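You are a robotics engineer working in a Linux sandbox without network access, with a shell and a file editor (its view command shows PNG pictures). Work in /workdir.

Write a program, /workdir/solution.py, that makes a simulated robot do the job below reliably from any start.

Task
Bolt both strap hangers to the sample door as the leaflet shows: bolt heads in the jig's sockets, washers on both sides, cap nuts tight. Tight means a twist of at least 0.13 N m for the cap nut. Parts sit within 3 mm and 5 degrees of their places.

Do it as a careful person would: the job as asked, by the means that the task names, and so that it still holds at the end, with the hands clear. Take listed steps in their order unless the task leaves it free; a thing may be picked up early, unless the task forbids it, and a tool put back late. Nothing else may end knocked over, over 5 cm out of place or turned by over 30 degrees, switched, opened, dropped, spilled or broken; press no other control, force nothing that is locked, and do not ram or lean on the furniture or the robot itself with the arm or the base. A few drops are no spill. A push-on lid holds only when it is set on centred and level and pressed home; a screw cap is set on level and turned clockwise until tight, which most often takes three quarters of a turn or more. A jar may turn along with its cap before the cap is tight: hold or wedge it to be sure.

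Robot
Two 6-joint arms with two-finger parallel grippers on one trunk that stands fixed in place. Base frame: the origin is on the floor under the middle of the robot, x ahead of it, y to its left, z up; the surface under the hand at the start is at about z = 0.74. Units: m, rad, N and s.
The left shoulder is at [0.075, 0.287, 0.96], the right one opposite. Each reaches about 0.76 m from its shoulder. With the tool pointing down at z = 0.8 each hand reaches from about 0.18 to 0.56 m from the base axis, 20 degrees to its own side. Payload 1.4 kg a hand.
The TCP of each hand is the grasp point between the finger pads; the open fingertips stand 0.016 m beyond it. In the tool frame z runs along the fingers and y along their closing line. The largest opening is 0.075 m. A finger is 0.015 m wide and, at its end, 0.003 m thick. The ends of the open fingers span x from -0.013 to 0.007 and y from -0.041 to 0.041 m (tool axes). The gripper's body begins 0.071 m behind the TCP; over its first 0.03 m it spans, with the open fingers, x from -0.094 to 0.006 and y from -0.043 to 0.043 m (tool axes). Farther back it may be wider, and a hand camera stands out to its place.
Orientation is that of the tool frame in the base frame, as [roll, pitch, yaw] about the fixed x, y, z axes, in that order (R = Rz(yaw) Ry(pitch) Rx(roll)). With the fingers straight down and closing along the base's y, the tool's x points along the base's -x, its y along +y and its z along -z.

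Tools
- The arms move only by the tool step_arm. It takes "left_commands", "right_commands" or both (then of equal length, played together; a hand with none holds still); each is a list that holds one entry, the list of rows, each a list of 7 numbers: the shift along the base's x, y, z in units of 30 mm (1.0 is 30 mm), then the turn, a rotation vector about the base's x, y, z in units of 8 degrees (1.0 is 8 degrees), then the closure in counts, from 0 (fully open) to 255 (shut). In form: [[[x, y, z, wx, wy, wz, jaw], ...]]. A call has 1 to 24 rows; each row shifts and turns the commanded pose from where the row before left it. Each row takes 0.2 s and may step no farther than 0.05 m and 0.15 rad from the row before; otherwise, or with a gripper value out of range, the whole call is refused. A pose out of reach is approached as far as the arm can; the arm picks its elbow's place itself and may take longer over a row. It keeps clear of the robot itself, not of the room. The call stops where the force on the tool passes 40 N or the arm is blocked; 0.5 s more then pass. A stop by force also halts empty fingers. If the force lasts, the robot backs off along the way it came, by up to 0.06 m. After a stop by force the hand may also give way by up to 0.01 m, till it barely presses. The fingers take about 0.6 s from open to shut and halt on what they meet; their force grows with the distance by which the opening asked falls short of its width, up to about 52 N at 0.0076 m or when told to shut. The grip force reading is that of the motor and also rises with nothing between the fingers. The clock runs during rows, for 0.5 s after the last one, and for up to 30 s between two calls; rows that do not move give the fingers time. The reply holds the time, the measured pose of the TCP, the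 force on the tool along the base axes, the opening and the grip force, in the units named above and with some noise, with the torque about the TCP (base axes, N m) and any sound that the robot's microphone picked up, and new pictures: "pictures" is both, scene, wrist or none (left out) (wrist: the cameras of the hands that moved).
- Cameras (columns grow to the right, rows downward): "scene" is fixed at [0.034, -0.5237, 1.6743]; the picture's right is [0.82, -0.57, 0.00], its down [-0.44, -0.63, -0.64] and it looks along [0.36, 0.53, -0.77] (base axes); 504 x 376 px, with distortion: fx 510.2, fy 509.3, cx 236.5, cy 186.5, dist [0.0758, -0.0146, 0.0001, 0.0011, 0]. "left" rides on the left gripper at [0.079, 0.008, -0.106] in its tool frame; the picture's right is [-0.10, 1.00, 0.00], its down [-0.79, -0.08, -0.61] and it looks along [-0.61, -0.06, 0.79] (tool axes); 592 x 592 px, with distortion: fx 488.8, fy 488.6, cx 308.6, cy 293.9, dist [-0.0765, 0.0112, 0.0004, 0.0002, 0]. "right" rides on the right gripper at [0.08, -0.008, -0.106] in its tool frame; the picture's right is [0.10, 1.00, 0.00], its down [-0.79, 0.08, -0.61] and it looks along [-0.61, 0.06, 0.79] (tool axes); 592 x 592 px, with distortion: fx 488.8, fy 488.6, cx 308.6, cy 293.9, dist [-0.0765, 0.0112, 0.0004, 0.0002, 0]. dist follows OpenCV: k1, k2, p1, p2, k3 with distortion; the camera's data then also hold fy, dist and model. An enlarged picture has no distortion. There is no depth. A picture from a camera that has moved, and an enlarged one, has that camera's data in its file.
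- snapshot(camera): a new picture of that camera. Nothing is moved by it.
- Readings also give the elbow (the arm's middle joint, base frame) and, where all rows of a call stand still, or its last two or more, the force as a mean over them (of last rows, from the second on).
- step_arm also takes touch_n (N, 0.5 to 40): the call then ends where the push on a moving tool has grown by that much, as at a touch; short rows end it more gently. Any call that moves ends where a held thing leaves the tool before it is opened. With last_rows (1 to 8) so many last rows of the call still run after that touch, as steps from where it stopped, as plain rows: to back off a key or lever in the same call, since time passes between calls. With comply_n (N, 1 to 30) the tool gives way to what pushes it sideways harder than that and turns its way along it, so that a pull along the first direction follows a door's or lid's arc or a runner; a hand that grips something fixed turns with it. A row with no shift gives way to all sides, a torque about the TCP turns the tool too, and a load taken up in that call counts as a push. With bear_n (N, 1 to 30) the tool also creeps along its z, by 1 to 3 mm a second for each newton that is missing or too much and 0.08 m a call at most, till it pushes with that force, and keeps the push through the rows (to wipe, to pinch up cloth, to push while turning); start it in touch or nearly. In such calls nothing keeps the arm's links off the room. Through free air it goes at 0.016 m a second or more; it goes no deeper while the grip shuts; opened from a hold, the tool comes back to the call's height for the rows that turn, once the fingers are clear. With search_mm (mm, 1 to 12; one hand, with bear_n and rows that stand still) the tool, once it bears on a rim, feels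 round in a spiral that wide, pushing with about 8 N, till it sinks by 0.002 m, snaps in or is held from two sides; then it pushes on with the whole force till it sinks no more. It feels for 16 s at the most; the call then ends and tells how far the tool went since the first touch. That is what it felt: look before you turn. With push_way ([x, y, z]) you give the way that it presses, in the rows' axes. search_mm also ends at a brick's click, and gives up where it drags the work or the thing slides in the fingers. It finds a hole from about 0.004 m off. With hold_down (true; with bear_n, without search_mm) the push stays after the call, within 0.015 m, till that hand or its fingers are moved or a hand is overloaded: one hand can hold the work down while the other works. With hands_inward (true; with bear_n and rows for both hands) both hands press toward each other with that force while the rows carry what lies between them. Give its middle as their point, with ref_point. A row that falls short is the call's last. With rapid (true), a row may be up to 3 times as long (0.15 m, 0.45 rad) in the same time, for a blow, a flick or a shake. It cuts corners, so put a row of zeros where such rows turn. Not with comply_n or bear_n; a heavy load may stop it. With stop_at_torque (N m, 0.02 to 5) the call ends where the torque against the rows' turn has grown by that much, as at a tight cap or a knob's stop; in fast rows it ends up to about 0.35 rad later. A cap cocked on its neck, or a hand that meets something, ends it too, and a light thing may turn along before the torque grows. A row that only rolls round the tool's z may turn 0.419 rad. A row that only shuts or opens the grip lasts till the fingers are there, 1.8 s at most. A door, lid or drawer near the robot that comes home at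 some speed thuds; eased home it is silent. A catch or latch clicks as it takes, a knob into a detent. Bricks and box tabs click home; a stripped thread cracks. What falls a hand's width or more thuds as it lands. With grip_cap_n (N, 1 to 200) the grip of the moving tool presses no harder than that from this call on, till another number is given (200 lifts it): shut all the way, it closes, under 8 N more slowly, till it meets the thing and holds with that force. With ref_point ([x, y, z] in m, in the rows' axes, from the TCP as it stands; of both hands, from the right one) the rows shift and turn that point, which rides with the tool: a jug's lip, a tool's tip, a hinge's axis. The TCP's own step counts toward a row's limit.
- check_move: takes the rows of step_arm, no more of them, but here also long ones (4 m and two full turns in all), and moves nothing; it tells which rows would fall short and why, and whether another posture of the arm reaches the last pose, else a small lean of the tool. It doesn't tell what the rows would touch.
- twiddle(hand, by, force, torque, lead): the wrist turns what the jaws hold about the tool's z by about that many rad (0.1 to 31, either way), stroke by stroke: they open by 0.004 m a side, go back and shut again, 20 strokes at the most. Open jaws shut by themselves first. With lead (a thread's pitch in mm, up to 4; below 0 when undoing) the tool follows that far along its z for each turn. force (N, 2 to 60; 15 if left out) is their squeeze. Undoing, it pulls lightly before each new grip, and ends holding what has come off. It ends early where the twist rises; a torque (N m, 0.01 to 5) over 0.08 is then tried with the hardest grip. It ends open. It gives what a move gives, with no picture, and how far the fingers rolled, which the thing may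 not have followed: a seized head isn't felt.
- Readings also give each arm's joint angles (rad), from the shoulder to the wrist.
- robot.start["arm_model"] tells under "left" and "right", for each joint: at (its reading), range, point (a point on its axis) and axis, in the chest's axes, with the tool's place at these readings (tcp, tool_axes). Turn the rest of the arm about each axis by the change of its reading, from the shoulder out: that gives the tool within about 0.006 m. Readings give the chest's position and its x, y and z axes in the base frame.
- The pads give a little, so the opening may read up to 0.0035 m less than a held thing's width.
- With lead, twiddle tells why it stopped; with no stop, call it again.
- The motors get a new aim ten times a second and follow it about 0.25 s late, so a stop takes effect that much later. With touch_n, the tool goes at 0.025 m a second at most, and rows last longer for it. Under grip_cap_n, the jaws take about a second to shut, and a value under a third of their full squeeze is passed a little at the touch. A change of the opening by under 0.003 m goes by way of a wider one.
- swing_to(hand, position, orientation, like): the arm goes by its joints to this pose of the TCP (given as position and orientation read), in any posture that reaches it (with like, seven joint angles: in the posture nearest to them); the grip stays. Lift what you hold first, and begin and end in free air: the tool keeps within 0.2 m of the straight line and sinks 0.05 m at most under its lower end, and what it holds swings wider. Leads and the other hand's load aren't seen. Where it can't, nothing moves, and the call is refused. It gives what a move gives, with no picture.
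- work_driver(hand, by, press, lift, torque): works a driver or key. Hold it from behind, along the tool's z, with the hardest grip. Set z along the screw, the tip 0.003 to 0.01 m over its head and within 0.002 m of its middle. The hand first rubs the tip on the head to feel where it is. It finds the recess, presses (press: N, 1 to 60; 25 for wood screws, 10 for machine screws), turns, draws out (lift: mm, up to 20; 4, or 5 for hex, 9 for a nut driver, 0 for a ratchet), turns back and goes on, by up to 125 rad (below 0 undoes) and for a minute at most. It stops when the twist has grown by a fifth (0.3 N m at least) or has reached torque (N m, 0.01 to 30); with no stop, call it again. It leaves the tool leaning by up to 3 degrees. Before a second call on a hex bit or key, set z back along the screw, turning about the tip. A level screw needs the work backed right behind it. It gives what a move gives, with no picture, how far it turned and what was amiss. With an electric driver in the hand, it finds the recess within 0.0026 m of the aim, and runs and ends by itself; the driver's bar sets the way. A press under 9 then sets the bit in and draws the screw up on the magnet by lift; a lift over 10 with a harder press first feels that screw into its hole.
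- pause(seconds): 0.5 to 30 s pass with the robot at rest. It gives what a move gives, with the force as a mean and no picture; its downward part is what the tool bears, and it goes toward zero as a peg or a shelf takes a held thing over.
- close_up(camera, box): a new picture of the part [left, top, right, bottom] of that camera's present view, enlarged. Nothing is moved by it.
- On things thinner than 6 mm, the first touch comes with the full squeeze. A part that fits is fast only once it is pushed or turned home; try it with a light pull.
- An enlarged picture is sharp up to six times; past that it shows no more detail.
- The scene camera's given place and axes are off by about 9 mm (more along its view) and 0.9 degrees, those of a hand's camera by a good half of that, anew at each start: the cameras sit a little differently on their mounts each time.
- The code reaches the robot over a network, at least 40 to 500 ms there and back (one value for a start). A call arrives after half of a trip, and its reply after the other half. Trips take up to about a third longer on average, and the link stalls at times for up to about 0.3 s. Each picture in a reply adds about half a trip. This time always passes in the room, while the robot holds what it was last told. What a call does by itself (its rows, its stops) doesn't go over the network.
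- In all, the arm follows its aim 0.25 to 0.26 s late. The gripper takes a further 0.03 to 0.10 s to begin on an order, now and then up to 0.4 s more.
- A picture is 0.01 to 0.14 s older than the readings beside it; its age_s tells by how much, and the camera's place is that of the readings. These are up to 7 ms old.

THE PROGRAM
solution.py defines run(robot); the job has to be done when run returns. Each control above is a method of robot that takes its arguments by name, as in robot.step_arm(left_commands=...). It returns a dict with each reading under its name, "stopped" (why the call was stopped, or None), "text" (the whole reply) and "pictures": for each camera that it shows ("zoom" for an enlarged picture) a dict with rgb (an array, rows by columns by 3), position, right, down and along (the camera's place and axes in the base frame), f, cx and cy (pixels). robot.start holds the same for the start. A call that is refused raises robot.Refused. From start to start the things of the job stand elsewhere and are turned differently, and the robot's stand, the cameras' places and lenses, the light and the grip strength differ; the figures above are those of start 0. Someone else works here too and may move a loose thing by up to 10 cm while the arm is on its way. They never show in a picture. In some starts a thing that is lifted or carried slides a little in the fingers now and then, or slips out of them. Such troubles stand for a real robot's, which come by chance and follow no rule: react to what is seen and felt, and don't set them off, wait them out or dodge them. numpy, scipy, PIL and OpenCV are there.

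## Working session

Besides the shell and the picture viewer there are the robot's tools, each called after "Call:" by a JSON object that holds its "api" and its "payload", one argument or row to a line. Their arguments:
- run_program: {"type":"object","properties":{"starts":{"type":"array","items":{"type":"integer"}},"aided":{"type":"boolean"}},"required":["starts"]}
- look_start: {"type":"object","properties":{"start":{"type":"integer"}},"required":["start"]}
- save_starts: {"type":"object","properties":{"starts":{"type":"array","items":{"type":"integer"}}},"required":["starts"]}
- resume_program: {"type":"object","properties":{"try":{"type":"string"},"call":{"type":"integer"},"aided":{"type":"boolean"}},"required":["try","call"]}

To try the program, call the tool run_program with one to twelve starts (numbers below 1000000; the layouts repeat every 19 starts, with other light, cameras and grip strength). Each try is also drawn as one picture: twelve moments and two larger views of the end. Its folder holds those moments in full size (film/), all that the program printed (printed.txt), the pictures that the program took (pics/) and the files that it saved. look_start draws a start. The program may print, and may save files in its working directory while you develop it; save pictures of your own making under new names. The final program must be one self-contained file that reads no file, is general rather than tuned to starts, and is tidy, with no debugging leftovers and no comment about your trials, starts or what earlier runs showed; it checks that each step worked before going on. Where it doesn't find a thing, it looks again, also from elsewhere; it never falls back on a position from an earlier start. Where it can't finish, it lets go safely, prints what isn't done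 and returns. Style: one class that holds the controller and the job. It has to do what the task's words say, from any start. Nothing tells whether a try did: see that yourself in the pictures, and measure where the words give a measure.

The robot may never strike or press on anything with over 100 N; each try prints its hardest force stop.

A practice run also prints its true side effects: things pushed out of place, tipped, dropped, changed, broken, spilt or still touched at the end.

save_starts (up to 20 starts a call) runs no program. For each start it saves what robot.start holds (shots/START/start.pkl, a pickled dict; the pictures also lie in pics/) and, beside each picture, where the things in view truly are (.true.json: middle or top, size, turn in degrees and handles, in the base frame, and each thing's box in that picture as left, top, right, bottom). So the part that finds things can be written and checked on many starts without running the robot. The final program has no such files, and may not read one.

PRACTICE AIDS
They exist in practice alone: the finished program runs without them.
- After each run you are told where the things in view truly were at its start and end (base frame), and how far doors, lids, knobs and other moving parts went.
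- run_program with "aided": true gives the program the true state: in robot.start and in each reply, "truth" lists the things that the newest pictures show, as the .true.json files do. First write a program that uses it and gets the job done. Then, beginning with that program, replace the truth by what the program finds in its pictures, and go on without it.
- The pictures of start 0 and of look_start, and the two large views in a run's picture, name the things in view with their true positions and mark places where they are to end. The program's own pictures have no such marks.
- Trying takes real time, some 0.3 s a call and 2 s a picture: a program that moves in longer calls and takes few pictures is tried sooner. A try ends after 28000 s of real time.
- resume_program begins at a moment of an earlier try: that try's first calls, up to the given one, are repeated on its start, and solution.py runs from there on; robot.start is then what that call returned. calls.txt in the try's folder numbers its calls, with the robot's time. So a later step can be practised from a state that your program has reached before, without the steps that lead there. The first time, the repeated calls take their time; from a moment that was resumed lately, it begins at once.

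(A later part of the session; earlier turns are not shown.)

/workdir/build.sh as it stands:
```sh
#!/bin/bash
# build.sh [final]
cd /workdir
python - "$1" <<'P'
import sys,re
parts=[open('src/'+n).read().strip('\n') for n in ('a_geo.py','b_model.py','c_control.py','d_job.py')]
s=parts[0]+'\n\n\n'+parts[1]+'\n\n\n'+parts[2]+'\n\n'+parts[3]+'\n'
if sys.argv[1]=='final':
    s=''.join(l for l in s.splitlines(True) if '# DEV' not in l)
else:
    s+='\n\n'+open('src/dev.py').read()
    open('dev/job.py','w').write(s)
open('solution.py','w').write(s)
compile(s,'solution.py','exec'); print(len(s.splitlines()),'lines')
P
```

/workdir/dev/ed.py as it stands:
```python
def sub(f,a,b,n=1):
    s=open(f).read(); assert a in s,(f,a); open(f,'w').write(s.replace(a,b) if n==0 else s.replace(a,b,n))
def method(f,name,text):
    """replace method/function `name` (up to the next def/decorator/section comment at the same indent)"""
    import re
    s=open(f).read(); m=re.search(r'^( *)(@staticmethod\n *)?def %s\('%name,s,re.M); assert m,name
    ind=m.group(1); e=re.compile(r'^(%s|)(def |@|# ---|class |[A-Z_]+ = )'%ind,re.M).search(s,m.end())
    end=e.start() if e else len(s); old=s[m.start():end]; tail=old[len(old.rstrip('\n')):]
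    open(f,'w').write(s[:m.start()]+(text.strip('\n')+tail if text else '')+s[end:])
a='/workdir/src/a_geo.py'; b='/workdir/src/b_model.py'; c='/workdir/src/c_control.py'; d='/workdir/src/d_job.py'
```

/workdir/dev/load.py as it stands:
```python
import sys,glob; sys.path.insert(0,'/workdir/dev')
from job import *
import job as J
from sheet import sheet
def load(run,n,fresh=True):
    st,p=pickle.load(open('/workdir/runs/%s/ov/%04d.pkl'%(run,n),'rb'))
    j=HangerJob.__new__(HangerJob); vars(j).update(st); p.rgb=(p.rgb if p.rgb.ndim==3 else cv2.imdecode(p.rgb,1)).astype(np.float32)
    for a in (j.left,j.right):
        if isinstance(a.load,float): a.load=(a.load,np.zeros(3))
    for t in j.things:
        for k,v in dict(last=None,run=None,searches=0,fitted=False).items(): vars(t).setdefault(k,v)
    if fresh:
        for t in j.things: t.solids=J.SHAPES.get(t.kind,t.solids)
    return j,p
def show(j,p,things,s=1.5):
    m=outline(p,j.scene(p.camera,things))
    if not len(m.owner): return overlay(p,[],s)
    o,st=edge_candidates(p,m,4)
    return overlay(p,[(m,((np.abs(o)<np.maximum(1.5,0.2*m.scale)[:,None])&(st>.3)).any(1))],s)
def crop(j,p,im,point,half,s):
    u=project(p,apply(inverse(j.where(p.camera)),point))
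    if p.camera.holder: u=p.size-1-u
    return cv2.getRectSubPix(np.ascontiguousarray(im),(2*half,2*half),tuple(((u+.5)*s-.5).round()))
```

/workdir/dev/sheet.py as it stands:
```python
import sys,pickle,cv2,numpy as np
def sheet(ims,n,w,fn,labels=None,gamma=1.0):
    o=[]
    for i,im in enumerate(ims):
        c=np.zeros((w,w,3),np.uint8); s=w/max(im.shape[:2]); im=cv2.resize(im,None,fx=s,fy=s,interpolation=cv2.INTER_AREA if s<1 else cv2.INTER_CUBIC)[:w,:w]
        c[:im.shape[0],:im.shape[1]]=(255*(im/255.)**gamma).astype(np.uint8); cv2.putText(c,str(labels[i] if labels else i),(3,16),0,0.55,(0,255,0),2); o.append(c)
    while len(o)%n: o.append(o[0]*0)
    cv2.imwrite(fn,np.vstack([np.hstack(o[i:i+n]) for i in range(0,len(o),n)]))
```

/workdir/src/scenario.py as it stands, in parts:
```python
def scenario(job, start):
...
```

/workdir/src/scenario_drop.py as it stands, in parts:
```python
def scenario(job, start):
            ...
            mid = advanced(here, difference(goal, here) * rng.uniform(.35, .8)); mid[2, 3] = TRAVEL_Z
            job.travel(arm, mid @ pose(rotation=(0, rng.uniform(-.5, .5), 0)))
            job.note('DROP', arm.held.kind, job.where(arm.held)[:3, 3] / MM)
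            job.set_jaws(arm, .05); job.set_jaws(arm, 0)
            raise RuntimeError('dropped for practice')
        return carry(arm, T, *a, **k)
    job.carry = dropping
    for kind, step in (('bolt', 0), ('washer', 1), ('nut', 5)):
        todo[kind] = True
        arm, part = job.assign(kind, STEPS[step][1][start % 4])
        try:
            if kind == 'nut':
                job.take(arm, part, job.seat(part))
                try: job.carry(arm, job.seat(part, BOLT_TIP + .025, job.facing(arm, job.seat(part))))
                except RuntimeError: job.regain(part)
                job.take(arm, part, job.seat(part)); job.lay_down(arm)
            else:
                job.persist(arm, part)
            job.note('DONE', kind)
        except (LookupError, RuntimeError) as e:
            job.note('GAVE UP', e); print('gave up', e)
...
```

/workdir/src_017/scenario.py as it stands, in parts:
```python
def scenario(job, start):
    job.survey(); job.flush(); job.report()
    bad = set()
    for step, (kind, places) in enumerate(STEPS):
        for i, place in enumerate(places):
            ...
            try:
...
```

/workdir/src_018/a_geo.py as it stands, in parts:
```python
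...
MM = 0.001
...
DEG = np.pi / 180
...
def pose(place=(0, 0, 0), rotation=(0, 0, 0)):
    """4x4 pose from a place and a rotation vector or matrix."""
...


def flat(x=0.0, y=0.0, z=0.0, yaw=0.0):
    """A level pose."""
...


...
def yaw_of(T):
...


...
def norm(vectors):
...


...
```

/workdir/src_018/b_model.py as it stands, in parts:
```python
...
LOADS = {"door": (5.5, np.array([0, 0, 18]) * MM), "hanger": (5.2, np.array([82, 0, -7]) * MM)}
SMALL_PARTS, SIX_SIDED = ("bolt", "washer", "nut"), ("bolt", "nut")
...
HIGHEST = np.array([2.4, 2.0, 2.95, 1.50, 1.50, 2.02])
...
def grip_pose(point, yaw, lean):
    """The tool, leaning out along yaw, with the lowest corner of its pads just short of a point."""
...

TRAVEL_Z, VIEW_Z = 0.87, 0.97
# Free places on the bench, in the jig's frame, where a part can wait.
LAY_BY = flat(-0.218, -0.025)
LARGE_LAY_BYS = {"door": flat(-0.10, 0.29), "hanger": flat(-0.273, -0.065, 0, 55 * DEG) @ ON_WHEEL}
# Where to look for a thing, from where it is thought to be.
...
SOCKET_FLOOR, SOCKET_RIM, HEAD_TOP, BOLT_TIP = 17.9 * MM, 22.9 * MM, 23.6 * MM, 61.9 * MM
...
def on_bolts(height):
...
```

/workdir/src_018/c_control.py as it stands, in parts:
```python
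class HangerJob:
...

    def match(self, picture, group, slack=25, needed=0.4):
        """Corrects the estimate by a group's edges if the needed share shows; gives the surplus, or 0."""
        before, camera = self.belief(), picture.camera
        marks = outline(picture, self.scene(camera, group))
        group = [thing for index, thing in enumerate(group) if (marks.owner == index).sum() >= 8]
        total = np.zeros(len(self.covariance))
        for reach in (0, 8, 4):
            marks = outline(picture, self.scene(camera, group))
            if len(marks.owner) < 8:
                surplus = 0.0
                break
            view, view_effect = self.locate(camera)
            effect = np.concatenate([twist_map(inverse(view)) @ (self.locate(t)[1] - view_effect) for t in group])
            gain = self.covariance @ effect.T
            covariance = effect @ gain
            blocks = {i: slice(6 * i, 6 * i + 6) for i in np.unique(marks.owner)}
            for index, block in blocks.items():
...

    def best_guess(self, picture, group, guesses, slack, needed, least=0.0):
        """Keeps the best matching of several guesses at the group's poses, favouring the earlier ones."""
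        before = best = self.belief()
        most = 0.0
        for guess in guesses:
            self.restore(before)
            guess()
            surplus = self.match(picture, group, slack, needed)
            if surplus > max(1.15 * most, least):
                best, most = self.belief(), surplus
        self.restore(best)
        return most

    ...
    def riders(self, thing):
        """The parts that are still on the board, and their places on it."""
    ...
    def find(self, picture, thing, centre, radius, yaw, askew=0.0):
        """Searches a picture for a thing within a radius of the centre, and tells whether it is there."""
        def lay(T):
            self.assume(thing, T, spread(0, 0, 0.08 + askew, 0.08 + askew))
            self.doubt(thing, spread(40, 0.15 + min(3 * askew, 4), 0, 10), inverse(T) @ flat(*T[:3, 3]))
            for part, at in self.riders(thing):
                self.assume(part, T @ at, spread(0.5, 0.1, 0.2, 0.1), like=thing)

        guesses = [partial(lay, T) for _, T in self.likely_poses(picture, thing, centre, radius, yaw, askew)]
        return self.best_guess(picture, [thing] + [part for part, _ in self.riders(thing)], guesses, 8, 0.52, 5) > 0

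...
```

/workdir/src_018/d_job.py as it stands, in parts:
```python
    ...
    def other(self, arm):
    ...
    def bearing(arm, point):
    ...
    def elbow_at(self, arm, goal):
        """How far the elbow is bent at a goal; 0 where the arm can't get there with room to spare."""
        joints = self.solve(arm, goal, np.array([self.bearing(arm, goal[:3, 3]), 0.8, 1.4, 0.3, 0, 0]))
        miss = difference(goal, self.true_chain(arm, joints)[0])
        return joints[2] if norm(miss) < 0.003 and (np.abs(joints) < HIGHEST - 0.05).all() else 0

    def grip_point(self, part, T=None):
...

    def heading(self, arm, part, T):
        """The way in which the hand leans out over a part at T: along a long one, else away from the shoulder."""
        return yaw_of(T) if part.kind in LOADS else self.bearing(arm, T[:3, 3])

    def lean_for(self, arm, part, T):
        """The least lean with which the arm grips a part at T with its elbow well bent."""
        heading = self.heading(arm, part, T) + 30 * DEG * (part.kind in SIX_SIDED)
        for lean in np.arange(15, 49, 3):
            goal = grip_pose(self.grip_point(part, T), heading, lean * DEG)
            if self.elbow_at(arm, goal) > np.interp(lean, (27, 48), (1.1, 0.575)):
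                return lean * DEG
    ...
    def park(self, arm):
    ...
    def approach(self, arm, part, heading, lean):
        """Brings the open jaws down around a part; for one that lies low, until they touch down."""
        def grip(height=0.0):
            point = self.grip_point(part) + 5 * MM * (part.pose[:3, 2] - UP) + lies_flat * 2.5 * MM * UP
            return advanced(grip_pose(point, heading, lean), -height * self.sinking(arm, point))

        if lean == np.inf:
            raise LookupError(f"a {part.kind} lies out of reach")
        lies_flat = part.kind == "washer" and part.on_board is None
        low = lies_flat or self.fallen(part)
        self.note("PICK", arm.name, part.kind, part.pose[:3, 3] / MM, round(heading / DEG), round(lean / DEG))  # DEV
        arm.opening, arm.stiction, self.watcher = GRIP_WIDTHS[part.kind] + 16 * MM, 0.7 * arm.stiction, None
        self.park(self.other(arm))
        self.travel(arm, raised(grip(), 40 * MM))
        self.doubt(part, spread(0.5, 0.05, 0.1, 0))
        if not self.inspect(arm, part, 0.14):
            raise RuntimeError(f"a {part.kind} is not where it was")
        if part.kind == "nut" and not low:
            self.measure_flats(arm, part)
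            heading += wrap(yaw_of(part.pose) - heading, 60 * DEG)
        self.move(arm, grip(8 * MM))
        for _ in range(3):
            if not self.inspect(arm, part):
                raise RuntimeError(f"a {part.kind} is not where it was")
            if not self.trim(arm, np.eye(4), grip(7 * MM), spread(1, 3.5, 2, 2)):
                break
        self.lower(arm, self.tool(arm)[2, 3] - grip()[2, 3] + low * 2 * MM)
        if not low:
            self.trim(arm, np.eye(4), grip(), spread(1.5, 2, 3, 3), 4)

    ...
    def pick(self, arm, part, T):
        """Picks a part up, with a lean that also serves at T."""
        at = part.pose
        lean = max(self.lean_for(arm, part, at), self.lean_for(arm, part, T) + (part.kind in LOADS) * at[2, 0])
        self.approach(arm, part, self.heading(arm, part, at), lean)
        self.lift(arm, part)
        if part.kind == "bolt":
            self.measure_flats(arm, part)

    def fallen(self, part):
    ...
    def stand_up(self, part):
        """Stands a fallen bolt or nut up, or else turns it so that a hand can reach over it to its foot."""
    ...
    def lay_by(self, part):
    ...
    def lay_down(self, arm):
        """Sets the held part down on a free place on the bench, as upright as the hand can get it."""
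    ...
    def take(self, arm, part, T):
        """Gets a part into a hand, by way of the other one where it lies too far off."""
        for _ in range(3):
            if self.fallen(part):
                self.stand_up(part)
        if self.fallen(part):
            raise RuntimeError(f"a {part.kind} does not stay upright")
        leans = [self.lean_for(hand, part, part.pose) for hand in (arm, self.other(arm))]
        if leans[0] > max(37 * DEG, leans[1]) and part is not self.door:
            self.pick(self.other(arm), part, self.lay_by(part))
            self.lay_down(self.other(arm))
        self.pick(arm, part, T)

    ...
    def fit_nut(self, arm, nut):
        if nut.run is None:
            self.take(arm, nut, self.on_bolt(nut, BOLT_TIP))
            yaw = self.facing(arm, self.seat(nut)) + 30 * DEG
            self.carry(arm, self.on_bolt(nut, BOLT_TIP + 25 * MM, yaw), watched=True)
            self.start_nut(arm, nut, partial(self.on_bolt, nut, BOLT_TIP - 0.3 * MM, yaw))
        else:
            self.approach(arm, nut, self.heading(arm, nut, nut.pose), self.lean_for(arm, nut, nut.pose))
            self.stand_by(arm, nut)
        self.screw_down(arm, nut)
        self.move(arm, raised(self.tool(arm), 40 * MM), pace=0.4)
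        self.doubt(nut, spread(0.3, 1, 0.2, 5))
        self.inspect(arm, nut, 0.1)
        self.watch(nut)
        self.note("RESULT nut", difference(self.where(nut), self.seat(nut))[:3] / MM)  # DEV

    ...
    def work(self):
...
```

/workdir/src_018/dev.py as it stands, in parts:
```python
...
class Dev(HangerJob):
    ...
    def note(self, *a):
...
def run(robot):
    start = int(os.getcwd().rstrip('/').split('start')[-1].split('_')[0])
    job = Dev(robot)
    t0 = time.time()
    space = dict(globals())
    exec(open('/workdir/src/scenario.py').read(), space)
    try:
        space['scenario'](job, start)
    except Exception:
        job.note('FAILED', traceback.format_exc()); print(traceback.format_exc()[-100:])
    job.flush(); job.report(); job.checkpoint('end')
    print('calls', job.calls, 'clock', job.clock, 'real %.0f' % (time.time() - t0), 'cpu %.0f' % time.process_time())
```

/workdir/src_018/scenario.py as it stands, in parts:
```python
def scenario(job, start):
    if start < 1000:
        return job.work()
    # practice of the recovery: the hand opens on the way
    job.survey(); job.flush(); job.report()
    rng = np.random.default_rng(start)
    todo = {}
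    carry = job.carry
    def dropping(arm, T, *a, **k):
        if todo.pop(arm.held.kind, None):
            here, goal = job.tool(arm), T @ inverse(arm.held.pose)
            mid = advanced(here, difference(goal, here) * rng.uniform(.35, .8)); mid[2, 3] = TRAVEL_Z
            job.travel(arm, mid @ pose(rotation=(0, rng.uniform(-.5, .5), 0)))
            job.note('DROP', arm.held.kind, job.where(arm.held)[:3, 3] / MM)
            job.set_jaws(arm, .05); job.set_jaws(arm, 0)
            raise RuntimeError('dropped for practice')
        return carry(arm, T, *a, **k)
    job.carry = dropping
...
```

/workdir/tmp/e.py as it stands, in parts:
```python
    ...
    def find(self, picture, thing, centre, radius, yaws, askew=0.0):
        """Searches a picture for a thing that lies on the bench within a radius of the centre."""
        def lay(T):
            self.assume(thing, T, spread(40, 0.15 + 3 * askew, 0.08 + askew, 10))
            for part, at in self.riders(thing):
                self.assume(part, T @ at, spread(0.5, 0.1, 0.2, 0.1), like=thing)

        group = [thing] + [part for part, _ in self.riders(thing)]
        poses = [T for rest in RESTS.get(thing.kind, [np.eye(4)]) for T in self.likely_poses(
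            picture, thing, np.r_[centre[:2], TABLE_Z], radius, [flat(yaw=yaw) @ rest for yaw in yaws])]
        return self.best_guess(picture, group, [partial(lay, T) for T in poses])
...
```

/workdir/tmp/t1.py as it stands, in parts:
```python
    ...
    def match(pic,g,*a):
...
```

```bash
cd /workdir && cat > tmp/e3.py <<'P'
import sys; sys.path.insert(0,'dev')
from ed import *
sub(c,'''    def match(self, picture, group, slack=25, needed=0.4):''','''    def match(self, picture, group, slack=25, needed=0.4, fewest=8):''')
sub(c,'''            if len(marks.owner) < 8:''','''            if len(marks.owner) < (fewest if reach else 8):''')
sub(c,'''    def best_guess(self, picture, group, guesses, slack, needed, least=0.0):''','''    def best_guess(self, picture, group, guesses, slack, needed, fewest=8, least=0.0):''')
sub(c,'''self.match(picture, group, slack, needed)
''','''self.match(picture, group, slack, needed, fewest)
''')
sub(c,'''        return self.best_guess(picture, [thing] + [part for part, _ in self.riders(thing)], guesses, 8, 0.52, 5) > 0''',
'''        group = [thing] + [part for part, _ in self.riders(thing)]
        return self.best_guess(picture, group, guesses, slack=8, needed=0.52, fewest=45, least=5) > 0''')
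sub(b,'''TRAVEL_Z, VIEW_Z = 0.87, 0.97
''','''TRAVEL_Z, VIEW_Z = 0.87, 0.97
# Low over the bench, a hand's camera has to stay ahead of the robot's trunk; it trails the fingertips by up to so much.
CLEAR_OF_TRUNK, CAMERA_TRAIL = 0.21, 0.14
''')
sub(d,'''        return joints[2] if norm(miss) < 0.003 and (np.abs(joints) < HIGHEST - 0.05).all() else 0''',
'''        clear = (goal @ arm.camera.mount)[0, 3] > CLEAR_OF_TRUNK and (np.abs(joints) < HIGHEST - 0.05).all()
        return joints[2] if clear and norm(miss) < 0.003 else 0''')
method(d,'heading','''    def heading(self, arm, part, T):
        """The way in which the hand leans out over a part at T: along a long one, else outward or past the trunk."""
        if part.kind in LOADS:
            return yaw_of(T)
        outward = self.bearing(arm, T[:3, 3])
        aside = np.arccos(np.clip((T[0, 3] - CLEAR_OF_TRUNK) / CAMERA_TRAIL, 0, 1))
        if aside and part.kind == "nut":
            aside += 30 * DEG
        return np.copysign(max(abs(outward), aside), outward)
''')
P
python tmp/e3.py && cp src/scenario_drop.py src/scenario.py && python - <<'P'
s=open('/workdir/src/scenario.py').read()
s=s.replace("""        todo[kind] = True
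""","""        todo[kind] = True
        if kind == 'washer':
            for t in job.things:
                if t.kind == 'bolt' and t.place is None: t.place = flat(9, 9)
""")
s=s.replace("""        todo[kind] = True
""","""        todo[kind] = kind != 'bolt' or start % 2
""")
open('/workdir/src/scenario.py','w').write(s)
P
./build.sh; for s in 44 45 46 47 48 52 53; do echo == $s; grep -E "sunk|pulled" runs/018_start$s/log.txt | awk '{printf "%s:", $1; sub(/.*\[/,""); printf "%s ", $3}'; echo; grep -E "REVIEW" runs/018_start$s/log.txt | cut -c1-90; done
```

```text
1907 lines
== 44
39:-3.22 62:-3.78 103:-3.46 145:-3.35 173:-2.97 199:-8.68 222:-3.56 245:-5.44 276:-6.1 367:-4.41 424:-5.1 458:-6.25 490:-6.36 522:-4.26 552:-4.13 584:-0.92 590:-1.13 716:-1.01 722:-0.75 849:-0.9 855:-0.77 976:-0.75 982:-0.82 
1088 2377s REVIEW hanger True [ 0.11 -0.04  0.01 -0.33 -0.13  0.02]
1090 2380s REVIEW nut True [ 0.53 -0.02  0.11 -0.04 -0.46 -5.76]
1092 2383s REVIEW nut True [  0.01   0.47   0.83  -0.52  -2.94 -20.28]
1094 2386s REVIEW door True [-0.05 -0.12  0.31 -0.14  0.18 -0.05]
1097 2394s REVIEW hanger True [-0.08 -0.31 -0.05 -0.48 -0.19 -0.21]
1099 2397s REVIEW nut True [ 0.12  0.17  0.65  0.19 -0.35 40.23]
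1101 2400s REVIEW nut True [ 0.26  0.12  0.65  0.07 -0.77 32.37]
== 45
37:-3.63 61:-2.54 101:-3.38 143:-3.62 167:-6.11 187:-4.59 211:-4.01 254:-6.11 283:-6.19 377:-7.32 442:-5.4 482:-5.4 512:-2.36 565:-3.78 610:-7.22 647:-0.74 653:-1.04 781:-0.98 787:-0.83 910:-0.71 916:-0.56 1045:-0.78 1051:-0.71 
1153 2399s REVIEW hanger True [ 0.15  0.16  0.02 -0.47 -0.1  -0.43]
1155 2401s REVIEW nut True [ 0.04  0.19  0.63 -0.14 -0.35 -5.67]
1157 2404s REVIEW nut True [ -0.1    0.22   0.91  -1.03  -2.67 -15.79]
1159 2407s REVIEW door True [-0.15  0.04  0.21 -0.16  0.08  0.06]
1162 2414s REVIEW hanger True [ 0.15  0.15  0.03  0.22 -0.1  -0.5 ]
1164 2417s REVIEW nut True [ 0.5  -0.23  1.06  0.21 -2.2  37.65]
1166 2420s REVIEW nut True [ 0.53 -0.04  0.8   0.41 -0.24 35.69]
== 46
44:-4.54 68:-2.41 115:-3.42 161:-3.58 184:-6.22 206:-1.51 229:-7.49 256:-8.58 287:-9.21 382:-5.79 438:-4.38 478:-2.71 509:-1.88 538:-3.12 607:-5.04 644:-0.83 650:-0.96 781:-0.76 787:-0.92 922:-0.77 928:-0.75 1056:-1.09 1062:-0.94 
1164 2660s REVIEW hanger True [ 0.15  0.22 -0.05 -0.39 -0.18 -0.01]
1166 2663s REVIEW nut True [ 0.22  0.01  0.03  0.17 -0.14 -4.63]
1168 2667s REVIEW nut True [ -0.04   0.09  -0.01  -0.13  -0.52 -13.7 ]
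1170 2670s REVIEW door True [ 0.15  0.22  0.1  -0.27  0.06  0.22]
1173 2678s REVIEW hanger True [ 0.34  0.2   0.03 -0.32 -0.15 -0.05]
1175 2681s REVIEW nut True [ 0.24 -0.08  1.07 -0.03 -2.75 36.68]
1177 2685s REVIEW nut True [ 0.43  0.07  0.9  -0.04 -3.13 31.93]
== 47
36:-2.95 58:-4.12 99:-3.66 140:-3.91 173:-11. 196:-4.47 240:-3.4 284:-3.53 318:-7.61 414:-3.11 476:-10.51 517:-3.99 549:-4.7 602:-2.98 653:-4.53 686:-0.8 692:-0.95 827:-0.83 833:-0.84 960:-0.81 966:-0.87 1118:-0.87 1124:-0.9 
1226 2645s REVIEW hanger True [ 0.06 -0.1  -0.03 -0.45 -0.23  0.29]
1228 2648s REVIEW nut True [-0.    0.15  0.34  0.32 -0.17 -5.28]
1230 2651s REVIEW nut True [ 0.19  0.04  0.05 -0.13 -0.79 -9.92]
1232 2654s REVIEW door True [-0.25  0.24  0.19 -0.05 -0.01  0.15]
1235 2661s REVIEW hanger True [ 0.67  0.17  0.05 -0.56 -0.28  0.24]
1237 2664s REVIEW nut True [ 0.11  0.04  1.02  1.06 -1.91 35.51]
1239 2667s REVIEW nut True [ 0.31  0.    0.67  0.08 -0.63 29.56]
== 48
36:-4.16 60:-3.25 106:-3.9 149:-4.08 186:-3.14 207:-6.61 263:-2.88 309:-3.87 344:-7.52 442:-2.19 453:-8.37 507:-6.9 547:-4.09 579:-4.05 636:-6.5 689:-2.95 721:-0.81 727:-1.08 855:-1.06 861:-0.87 993:-0.89 999:-0.93 1155:-0.78 1161:-0.77 
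1262 2822s REVIEW hanger True [-0.02 -0.08 -0.05 -0.34 -0.2   0.06]
1264 2826s REVIEW nut True [ -0.43   0.32   0.64  -0.53  -0.15 -29.14]
1266 2829s REVIEW nut True [-0.55  0.35  0.87 -0.26 -0.7  -9.94]
1268 2832s REVIEW door True [-0.25  0.13  0.22 -0.17  0.1   0.07]
1271 2841s REVIEW hanger True [ 0.26  0.22  0.02 -0.53 -0.19  0.03]
1273 2844s REVIEW nut True [ 0.17  0.02  0.64 -0.02 -0.37 26.55]
1275 2847s REVIEW nut True [ 0.2  -0.04  0.71 -0.03 -0.43 34.61]
== 52
38:-4.37 66:-4.75 115:-3.14 154:-4.18 176:-5.17 199:-3.94 223:-2.48 249:-5.87 280:-9.54 384:-3.59 459:-8.16 496:-4.79 527:-3.3 558:-6.24 587:-7.53 634:-0.85 640:-0.86 772:-0.85 778:-0.89 902:-0.94 908:-0.93 1034:-1.05 1040:-1.04 
1142 2745s REVIEW hanger True [ 0.02  0.35 -0.07 -0.53 -0.11 -0.19]
1144 2748s REVIEW nut True [ 0.09 -0.03  0.03  0.04 -0.16 -6.46]
1146 2752s REVIEW nut True [ -0.51   0.15   0.76  -0.37  -0.68 -13.25]
1148 2756s REVIEW door True [-0.25  0.43  0.14 -0.17  0.05  0.14]
1151 2764s REVIEW hanger True [ 0.16 -0.12 -0.03 -0.31 -0.19 -0.36]
1153 2768s REVIEW nut True [ 0.02 -0.23  1.25 -0.3  -2.77 34.5 ]
1155 2772s REVIEW nut True [ 0.15  0.05  0.72  0.21 -0.29 29.66]
== 53
40:-3.18 64:-4.43 107:-3.87 154:-3.96 177:-9.49 198:-6.58 227:-4.95 270:-2.89 305:-2.46 318:-11.97 411:-3.74 473:-2.81 484:-2.42 494:-6.76 528:-0.87 545:-5.23 576:-6.16 629:-9.73 681:-4.85 714:-0.85 720:-1.12 843:-1.09 849:-0.97 981:-0.96 987:-1.05 1113:-0.94 1119:-0.9 
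1219 2353s REVIEW hanger True [-0.08  0.67 -0.06 -0.23 -0.12 -0.63]
1221 2355s REVIEW nut True [-0.43 -0.22  0.51 -0.06 -0.13 -5.69]
1223 2358s REVIEW nut True [ -0.43  -0.13   0.72  -0.45  -0.9  -10.32]
1225 2360s REVIEW door True [-0.49  0.16  0.27 -0.11  0.15  0.08]
1228 2368s REVIEW hanger True [ 0.09 -0.01 -0.09 -0.62 -0.18 -0.11]
1230 2370s REVIEW nut True [ 0.04  0.13  0.39 -0.06 -0.19 37.13]
1232 2373s REVIEW nut True [ 0.03  0.12  0.57  0.05 -0.47 33.57]
```

```bash
cd /workdir && for s in 44 45 46 47 48 52 53; do echo == $s; grep -E "TIGHT|RESULT nut|NUT 3[0-9]" runs/018_start$s/log.txt | python -c "
import sys,re
o=''
for l in sys.stdin:
    if 'TIGHT' in l:
        a=l.split()[3]; t=re.findall(r'\[(.*?)\]',l)[0].split(',')[2]
        o+=(' |' if a=='3' else '')+t
    elif 'NUT' in l: o+=' N'+l.split()[3]
    else: print(o[-200:], l.split('RESULT')[1].strip()); o=''
"; done
```

```text
== 44
 N30 N34 | 0.16 0.17 0.18 0.22 0.28 0.37 0.34 0.34 0.46 0.51 nut [0.43 0.19 0.66]
 N30 N34 | 0.15 0.15 0.18 0.24 0.34 0.34 0.45 0.43 nut [-0.06  0.03  0.76]
 N30 N34 | 0.17 0.21 0.18 0.27 0.36 0.36 0.36 0.46 0.48 nut [0.7  0.19 0.48]
 N30 N34 | 0.1 0.12 0.14 0.16 0.22 0.24 0.22 0.2 0.25 0.23 0.35 0.45 0.52 nut [-0.01  0.4   0.49]
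== 45
 N30 N34 | 0.17 0.18 0.2 0.28 0.29 0.37 0.39 0.43 0.46 nut [ 0.13 -0.23  0.81]
 N30 N34 | 0.15 0.14 0.19 0.2 0.29 0.28 0.35 0.44 0.47 nut [ 0.32 -0.3   0.58]
 N30 N34 | 0.16 0.17 0.22 0.22 0.27 0.3 0.4 0.43 0.47 nut [-0.29  0.31  0.81]
 N30 N34 | 0.1 0.11 0.13 0.23 0.23 0.24 0.3 0.34 0.35 0.44 0.44 nut [0.27 0.15 0.63]
== 46
 N30 N34 | 0.19 0.19 0.18 0.25 0.19 0.29 0.33 0.38 0.44 0.49 nut [0.18 0.3  1.03]
 N30 N34 | 0.1 0.17 0.16 0.18 0.29 0.32 0.3 0.44 0.44 nut [0.38 0.38 0.3 ]
 N30 N34 | 0.2 0.27 0.21 0.3 0.31 0.41 0.38 0.44 0.53 nut [-0.03  0.17  0.52]
 N30 N34 | 0.08 0.11 0.16 0.16 0.23 0.19 0.27 0.37 0.49 0.43 nut [0.22 0.11 0.29]
== 47
 N30 N34 | 0.15 0.12 0.22 0.23 0.31 0.28 0.3 0.53 0.4 0.49 0.57 nut [ 0.02 -0.    0.58]
 N30 N34 | 0.14 0.13 0.21 0.18 0.23 0.3 0.33 0.32 0.47 0.51 nut [ 0.38 -0.09  0.61]
 N30 N34 | 0.13 0.13 0.2 0.2 0.31 0.31 0.37 0.43 0.46 nut [0.82 0.25 0.18]
 nut [np.float64(30.747487103502458), False] [-0.43  0.13  0.    0.04 -0.03 -0.05]
 N30 N34 | 0.08 0.17 0.22 0.24 0.27 0.3 0.35 0.46 0.46 nut [0.1  0.11 0.46]
== 48
 N30 N34 | 0.16 0.14 0.2 0.28 0.25 0.29 0.38 0.44 0.47 nut [0.21 0.15 0.69]
 N30 N34 | 0.18 0.18 0.19 0.21 0.31 0.37 0.44 0.34 0.21 0.24 0.31 0.25 0.46 0.74 nut [-0.12 -0.24  0.69]
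 N30 N34 | 0.11 0.16 0.11 0.12 0.13 0.2 0.17 0.2 0.19 0.23 0.22 0.2 0.23 0.28 0.35 0.51 0.54 nut [-0.7   0.53  0.73]
 nut [np.float64(30.70425715409077), False] [-0.61  0.4  -0.    0.03 -0.02 -0.13]
 N30 N34 | 0.08 0.17 0.21 0.21 0.3 0.32 0.35 0.49 0.49 nut [-0.99  0.27  0.75]
== 52
 N30 N34 | 0.13 0.15 0.13 0.2 0.33 0.28 0.27 0.38 0.39 0.5 0.44 nut [0.19 0.29 0.52]
 N30 N34 | 0.11 0.14 0.15 0.25 0.27 0.32 0.37 0.42 0.51 0.55 nut [-0.64 -0.16  0.73]
 N30 N34 | 0.18 0.22 0.25 0.28 0.29 0.33 0.39 0.46 0.51 nut [ 1.16  0.21 -0.07]
 N30 N34 | 0.18 0.14 0.19 0.19 0.27 0.28 0.3 0.4 0.5 0.5 nut [-0.82  0.1   0.66]
== 53
 N30 N34 | 0.1 0.19 0.24 0.19 0.24 0.34 0.35 0.45 0.45 nut [0.14 0.22 0.53]
 N30 N34 | 0.14 0.14 0.16 0.24 0.28 0.31 0.35 0.47 0.44 nut [-0.21  0.02  0.34]
 N30 N34 | 0.18 0.27 0.21 0.31 0.24 0.32 0.33 0.43 0.53 nut [-0.7  -0.32  0.55]
 N30 N34 | 0.13 0.15 0.19 0.19 0.28 0.23 0.33 0.44 0.43 nut [-0.79 -0.39  0.67]
```

```bash
cd /workdir && python - <<'P'
s=open('/workdir/src/scenario.py').read()
s=s.replace("""        return job.work()
    # practice""","""        job.work()
        if start % 6 == 0:
            for nut in [t for t in job.things if t.kind == 'nut' and t.fitted]:
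                job.note('RECHECK', nut.place[:2, 3] / MM, yaw_of(nut.pose) / DEG)
                job.fit_nut(job.right if nut.place[1, 3] < 0 else job.left, nut)
            job.park(job.left); job.park(job.right)
        return
    # practice""",1)
open('/workdir/src/scenario.py','w').write(s)
P
cat > tmp/t2.py <<'P'
import sys; sys.path.insert(0,'dev')
from load import *
j,p=load('018_start51',620)
nut=[t for t in j.things if t.kind=='nut' and t.pose is None][0]
w=[t for t in j.things if t.kind=='washer'][0]
for part in (nut,w):
  for x,y in [(307,-250),(320,-205),(344,-112),(335,-284),(345,30),(241,2),(241,-250),(230,-330),(260,-120),(225,100)]:
    T=flat(x*MM,y*MM,.752)
    print(part.kind,x,y,[(round(j.heading(a,part,T)/DEG),np.round(j.lean_for(a,part,T)/DEG), [round(j.elbow_at(a,grip_pose(j.grip_point(part,T),j.heading(a,part,T)+o*DEG*(part is nut),36*DEG)),1) for o in (-30,30)]) for a in (j.left,j.right)])
for a in (j.left,j.right):
    print([np.round(j.lean_for(a,h,j.lay_by(h))/DEG) for h in (j.hangers[0],j.door)], [np.round(j.lean_for(a,j.door,flat(x*MM,.35,.74))/DEG) for x in (300,320,398)])
P
python tmp/t2.py | sed 's/np.float64//g'
```

```text
nut 307 -250 [(-76, (36.0), [(0.7), (1.0)]), (76, (15.0), [(2.8), 0])]
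nut 320 -205 [(-68, (30.0), [(1.2), (1.3)]), (68, (15.0), [(2.8), (2.3)])]
nut 344 -112 [(-55, (15.0), [(1.7), (1.7)]), (47, (15.0), [(2.5), (2.4)])]
nut 335 -284 [(-65, (45.0), [0, 0]), (57, (15.0), [(2.7), (2.3)])]
nut 345 30 [(-45, (15.0), [(2.2), (2.2)]), (49, (15.0), [(2.0), (2.0)])]
nut 241 2 [(-107, (15.0), [(2.0), (2.5)]), (107, (15.0), [(2.5), (2.0)])]
nut 241 -250 [(-107, (33.0), [0, (1.3)]), (107, (inf), [(2.8), 0])]
nut 230 -330 [(-112, (42.0), [0, 0]), (-112, (inf), [0, 0])]
nut 260 -120 [(-99, (15.0), [(1.5), (2.0)]), (99, (15.0), [(2.8), (2.3)])]
nut 225 100 [(-114, (15.0), [(2.3), (2.8)]), (114, (15.0), [(2.1), (1.6)])]
washer 307 -250 [(-66, (36.0), [(1.1), (1.1)]), (46, (15.0), [(2.8), (2.8)])]
washer 320 -205 [(-63, (30.0), [(1.3), (1.3)]), (38, (15.0), [(2.8), (2.8)])]
washer 344 -112 [(-55, (15.0), [(1.8), (1.8)]), (34, (15.0), [(2.5), (2.5)])]
washer 335 -284 [(-65, (42.0), [0, 0]), (27, (15.0), [(2.7), (2.7)])]
washer 345 30 [(-43, (15.0), [(2.3), (2.3)]), (49, (15.0), [(2.1), (2.1)])]
washer 241 2 [(-77, (15.0), [(2.5), (2.5)]), (77, (15.0), [(2.5), (2.5)])]
washer 241 -250 [(-77, (30.0), [(1.3), (1.3)]), (77, (15.0), [(2.8), (2.8)])]
washer 230 -330 [(-82, (42.0), [0, 0]), (-82, (inf), [0, 0])]
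washer 260 -120 [(-69, (15.0), [(2.0), (2.0)]), (69, (15.0), [(2.8), (2.8)])]
washer 225 100 [(-84, (15.0), [(2.8), (2.8)]), (84, (15.0), [(2.1), (2.1)])]
[(15.0), (15.0)] [(inf), (15.0), (15.0)]
[(15.0), (inf)] [(inf), (inf), (inf)]
```

```bash
cd /workdir && cat > tmp/e4.py <<'P'
import sys; sys.path.insert(0,'dev')
from ed import *
sub(b,'''# Low over the bench, a hand's camera has to stay ahead of the robot's trunk; it trails the fingertips by up to so much.
CLEAR_OF_TRUNK, CAMERA_TRAIL = 0.21, 0.14
''','''# Low over the bench, a hand's camera has to stay ahead of the trunk; it trails the fingertips by so much or more.
CLEAR_OF_TRUNK, CAMERA_TRAIL = 0.207, 0.105
''')
sub(d,'''if aside and part.kind == "nut":''','''if aside and part.kind in SIX_SIDED:''')
method(d,'lean_for','''    def elbow_for(self, arm, part, T, lean):
        """How far the elbow is bent where the hand grips a part at T, however the part's flats are turned."""
        point, heading = self.grip_point(part, T), self.heading(arm, part, T)
        turns = (-30, 0, 30) if part.kind in SIX_SIDED else (0,)
        return min(self.elbow_at(arm, grip_pose(point, heading + angle * DEG, lean)) for angle in turns)

    def lean_for(self, arm, part, T):
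        """The least lean with which the arm grips a part at T with its elbow well bent."""
        for lean in np.arange(15, 49, 3):
            if self.elbow_for(arm, part, T, lean * DEG) > np.interp(lean, (27, 48), (1.1, 0.575)):
                return lean * DEG
        return np.inf

    def lean_between(self, arm, part, T):
        """A lean that serves both where a part lies and at T."""
        tipped = part.pose[2, 0] * (part.kind in LOADS)
        lean = max(self.lean_for(arm, part, part.pose), self.lean_for(arm, part, T) + tipped)
        if lean == np.inf:
            raise LookupError(f"a {part.kind} lies out of reach")
        return lean
''')
sub(d,'''        if lean == np.inf:
            raise LookupError(f"a {part.kind} lies out of reach")
        lies_flat''','''        lies_flat''')
sub(d,'''        """Picks a part up, with a lean that also serves at T."""
        at = part.pose
        lean = max(self.lean_for(arm, part, at), self.lean_for(arm, part, T) + (part.kind in LOADS) * at[2, 0])
        self.approach(arm, part, self.heading(arm, part, at), lean)
''','''        """Picks a part up that is to go to T."""
        self.approach(arm, part, self.heading(arm, part, part.pose), self.lean_between(arm, part, T))
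''')
sub(d,'''self.heading(arm, nut, nut.pose), self.lean_for(arm, nut, nut.pose))''','''self.heading(arm, nut, nut.pose), self.lean_between(arm, nut, nut.pose))''')
sub(d,'''        """Gets a part into a hand, by way of the other one where it lies too far off."""''','''        """Gets a part into a hand, by way of a lay-by where it lies too far off or too near the trunk."""''')
sub(d,'''        if leans[0] > max(37 * DEG, leans[1]) and part is not self.door:
            self.pick(self.other(arm), part, self.lay_by(part))
            self.lay_down(self.other(arm))
''','''        porter = self.other(arm) if leans[0] > max(37 * DEG, leans[1]) and part is not self.door else arm
        if porter is not arm or not self.elbow_for(arm, part, part.pose, self.lean_between(arm, part, T)):
            self.pick(porter, part, self.lay_by(part))
            self.lay_down(porter)
''')
P
python tmp/e4.py && ./build.sh && cat > tmp/t2.py <<'P'
import sys,time; sys.path.insert(0,'dev')
from load import *
for run,n in (('018_start51',620),('018_start46',576)):
  j,p=load(run,n)
  nut=[t for t in j.things if t.kind=='nut'][0]
  w=[t for t in j.things if t.kind=='washer'][0]
  bo=[t for t in j.things if t.kind=='bolt'][0]
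  for part in (nut,w):
    for x,y in [(307,-250),(320,-205),(344,-112),(335,-284),(345,30),(336,30),(241,2),(241,-250),(260,-120),(225,100)][:10 if n==620 else 0]:
      T=flat(x*MM,y*MM,.752)
      print(part.kind,x,y,[(round(j.heading(a,part,T)/DEG),np.round(j.lean_for(a,part,T)/DEG), round(j.elbow_for(a,part,T,36*DEG),1)) for a in (j.left,j.right)])
  t0=time.process_time()
  for part,h in ((bo,SOCKET_FLOOR),(w,BOLT_TIP),(nut,BOLT_TIP)):
    print(part.kind,[np.round(j.lean_for(j.left if P[1,3]>0 else j.right,part,j.jig.pose@P)/DEG) for P in on_bolts(h)])
  print(time.process_time()-t0, np.round(j.lean_for(j.right,bo,flat(.629,-.173,.748))/DEG))
P
python tmp/t2.py | sed 's/np.float64//g'; grep PICK runs/018_start46/log.txt | awk '{print $4,$5,$(NF-1),$NF}' | tr '\n' ';'
```

```text
1916 lines
nut 307 -250 [(-66, (inf), 0), (48, (15.0), 0)]
nut 320 -205 [(-63, (33.0), (1.2)), (20, (15.0), 0)]
nut 344 -112 [(-55, (15.0), (1.7)), (34, (15.0), (2.5))]
nut 335 -284 [(-65, (45.0), 0), (3, (15.0), 0)]
nut 345 30 [(-43, (15.0), (2.2)), (49, (15.0), (2.0))]
nut 336 30 [(-44, (15.0), (2.3)), (50, (15.0), (2.1))]
nut 241 2 [(-101, (15.0), 0), (101, (15.0), 0)]
nut 241 -250 [(-101, (inf), 0), (101, (inf), 0)]
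nut 260 -120 [(-90, (15.0), 0), (90, (15.0), 0)]
nut 225 100 [(-110, (15.0), (2.3)), (110, (15.0), (1.7))]
washer 307 -250 [(-66, (36.0), (1.1)), (18, (15.0), 0)]
washer 320 -205 [(-63, (30.0), (1.3)), (20, (15.0), 0)]
washer 344 -112 [(-55, (15.0), (1.8)), (34, (15.0), (2.5))]
washer 335 -284 [(-65, (42.0), 0), (3, (15.0), 0)]
washer 345 30 [(-43, (15.0), (2.3)), (49, (15.0), (2.1))]
washer 336 30 [(-44, (15.0), (2.3)), (50, (15.0), (2.1))]
washer 241 2 [(-71, (15.0), 0), (71, (15.0), 0)]
washer 241 -250 [(-72, (30.0), (1.3)), (71, (15.0), 0)]
washer 260 -120 [(-65, (15.0), (2.0)), (60, (15.0), 0)]
washer 225 100 [(-80, (15.0), (2.8)), (80, (15.0), (2.1))]
bolt [(36.0), (27.0), (30.0), (15.0)]
washer [(33.0), (24.0), (30.0), (15.0)]
nut [(36.0), (27.0), (30.0), (18.0)]
0.8557687710000002 33.0
bolt [(36.0), (24.0), (30.0), (15.0)]
washer [(33.0), (24.0), (27.0), (15.0)]
nut [(36.0), (27.0), (30.0), (15.0)]
0.8743033239999995 33.0
right bolt 3 36;right bolt 8 27;right bolt 20 15;left bolt -45 30;right bolt 14 15;left bolt -45 15;right washer 2 33;right washer 0 24;left washer -52 30;left washer -48 36;left door -2 24;left hanger 62 15;right hanger 56 48;left hanger 61 33;right washer 8 33;right washer 8 24;left washer -54 36;right washer 15 15;left washer -44 15;left washer -59 15;right nut -1 36;right nut 7 27;left nut -58 30;left nut -59 36;
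```

```bash
cd /workdir && cat > tmp/e5.py <<'P'
import sys; sys.path.insert(0,'dev')
from ed import *
method(d,'take','''    def take(self, arm, part, T):
        """Gets a part into a hand, by way of a lay-by where it has fallen over or lies too far off or too near."""
        for _ in range(5):
            if self.fallen(part):
                self.stand_up(part)
                continue
            own, others = (self.lean_for(hand, part, part.pose) for hand in (arm, self.other(arm)))
            porter = self.other(arm) if own > max(37 * DEG, others) and part is not self.door else arm
            if porter is arm and self.elbow_for(arm, part, part.pose, self.lean_between(arm, part, T)):
                self.pick(arm, part, T)
                return
            self.pick(porter, part, self.lay_by(part))
            self.lay_down(porter)
        raise RuntimeError(f"a {part.kind} does not come to lie well")
''')
P
python tmp/e5.py && ./build.sh && cat > tmp/sc_mock.py <<'P'
P
(timeout 100 python dev/mock.py 13 2>&1 | tail -5); grep -E "PICK|SETBACK|GAVE|FAILED|RESULT" tmp/m_start13/log.txt | head
```

```text
1917 lines
15 25s PICK right nut [ 307.27 -251.8   752.  ] 47 15
31 49s RESULT nut [np.float64(49.14122567316593), False] [ 0.02 -0.04  0.01  0.   -0.   -0.  ]
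31 49s PICK right nut [341.04  25.29 739.96] 49 36
67 107s SETBACK practice
```

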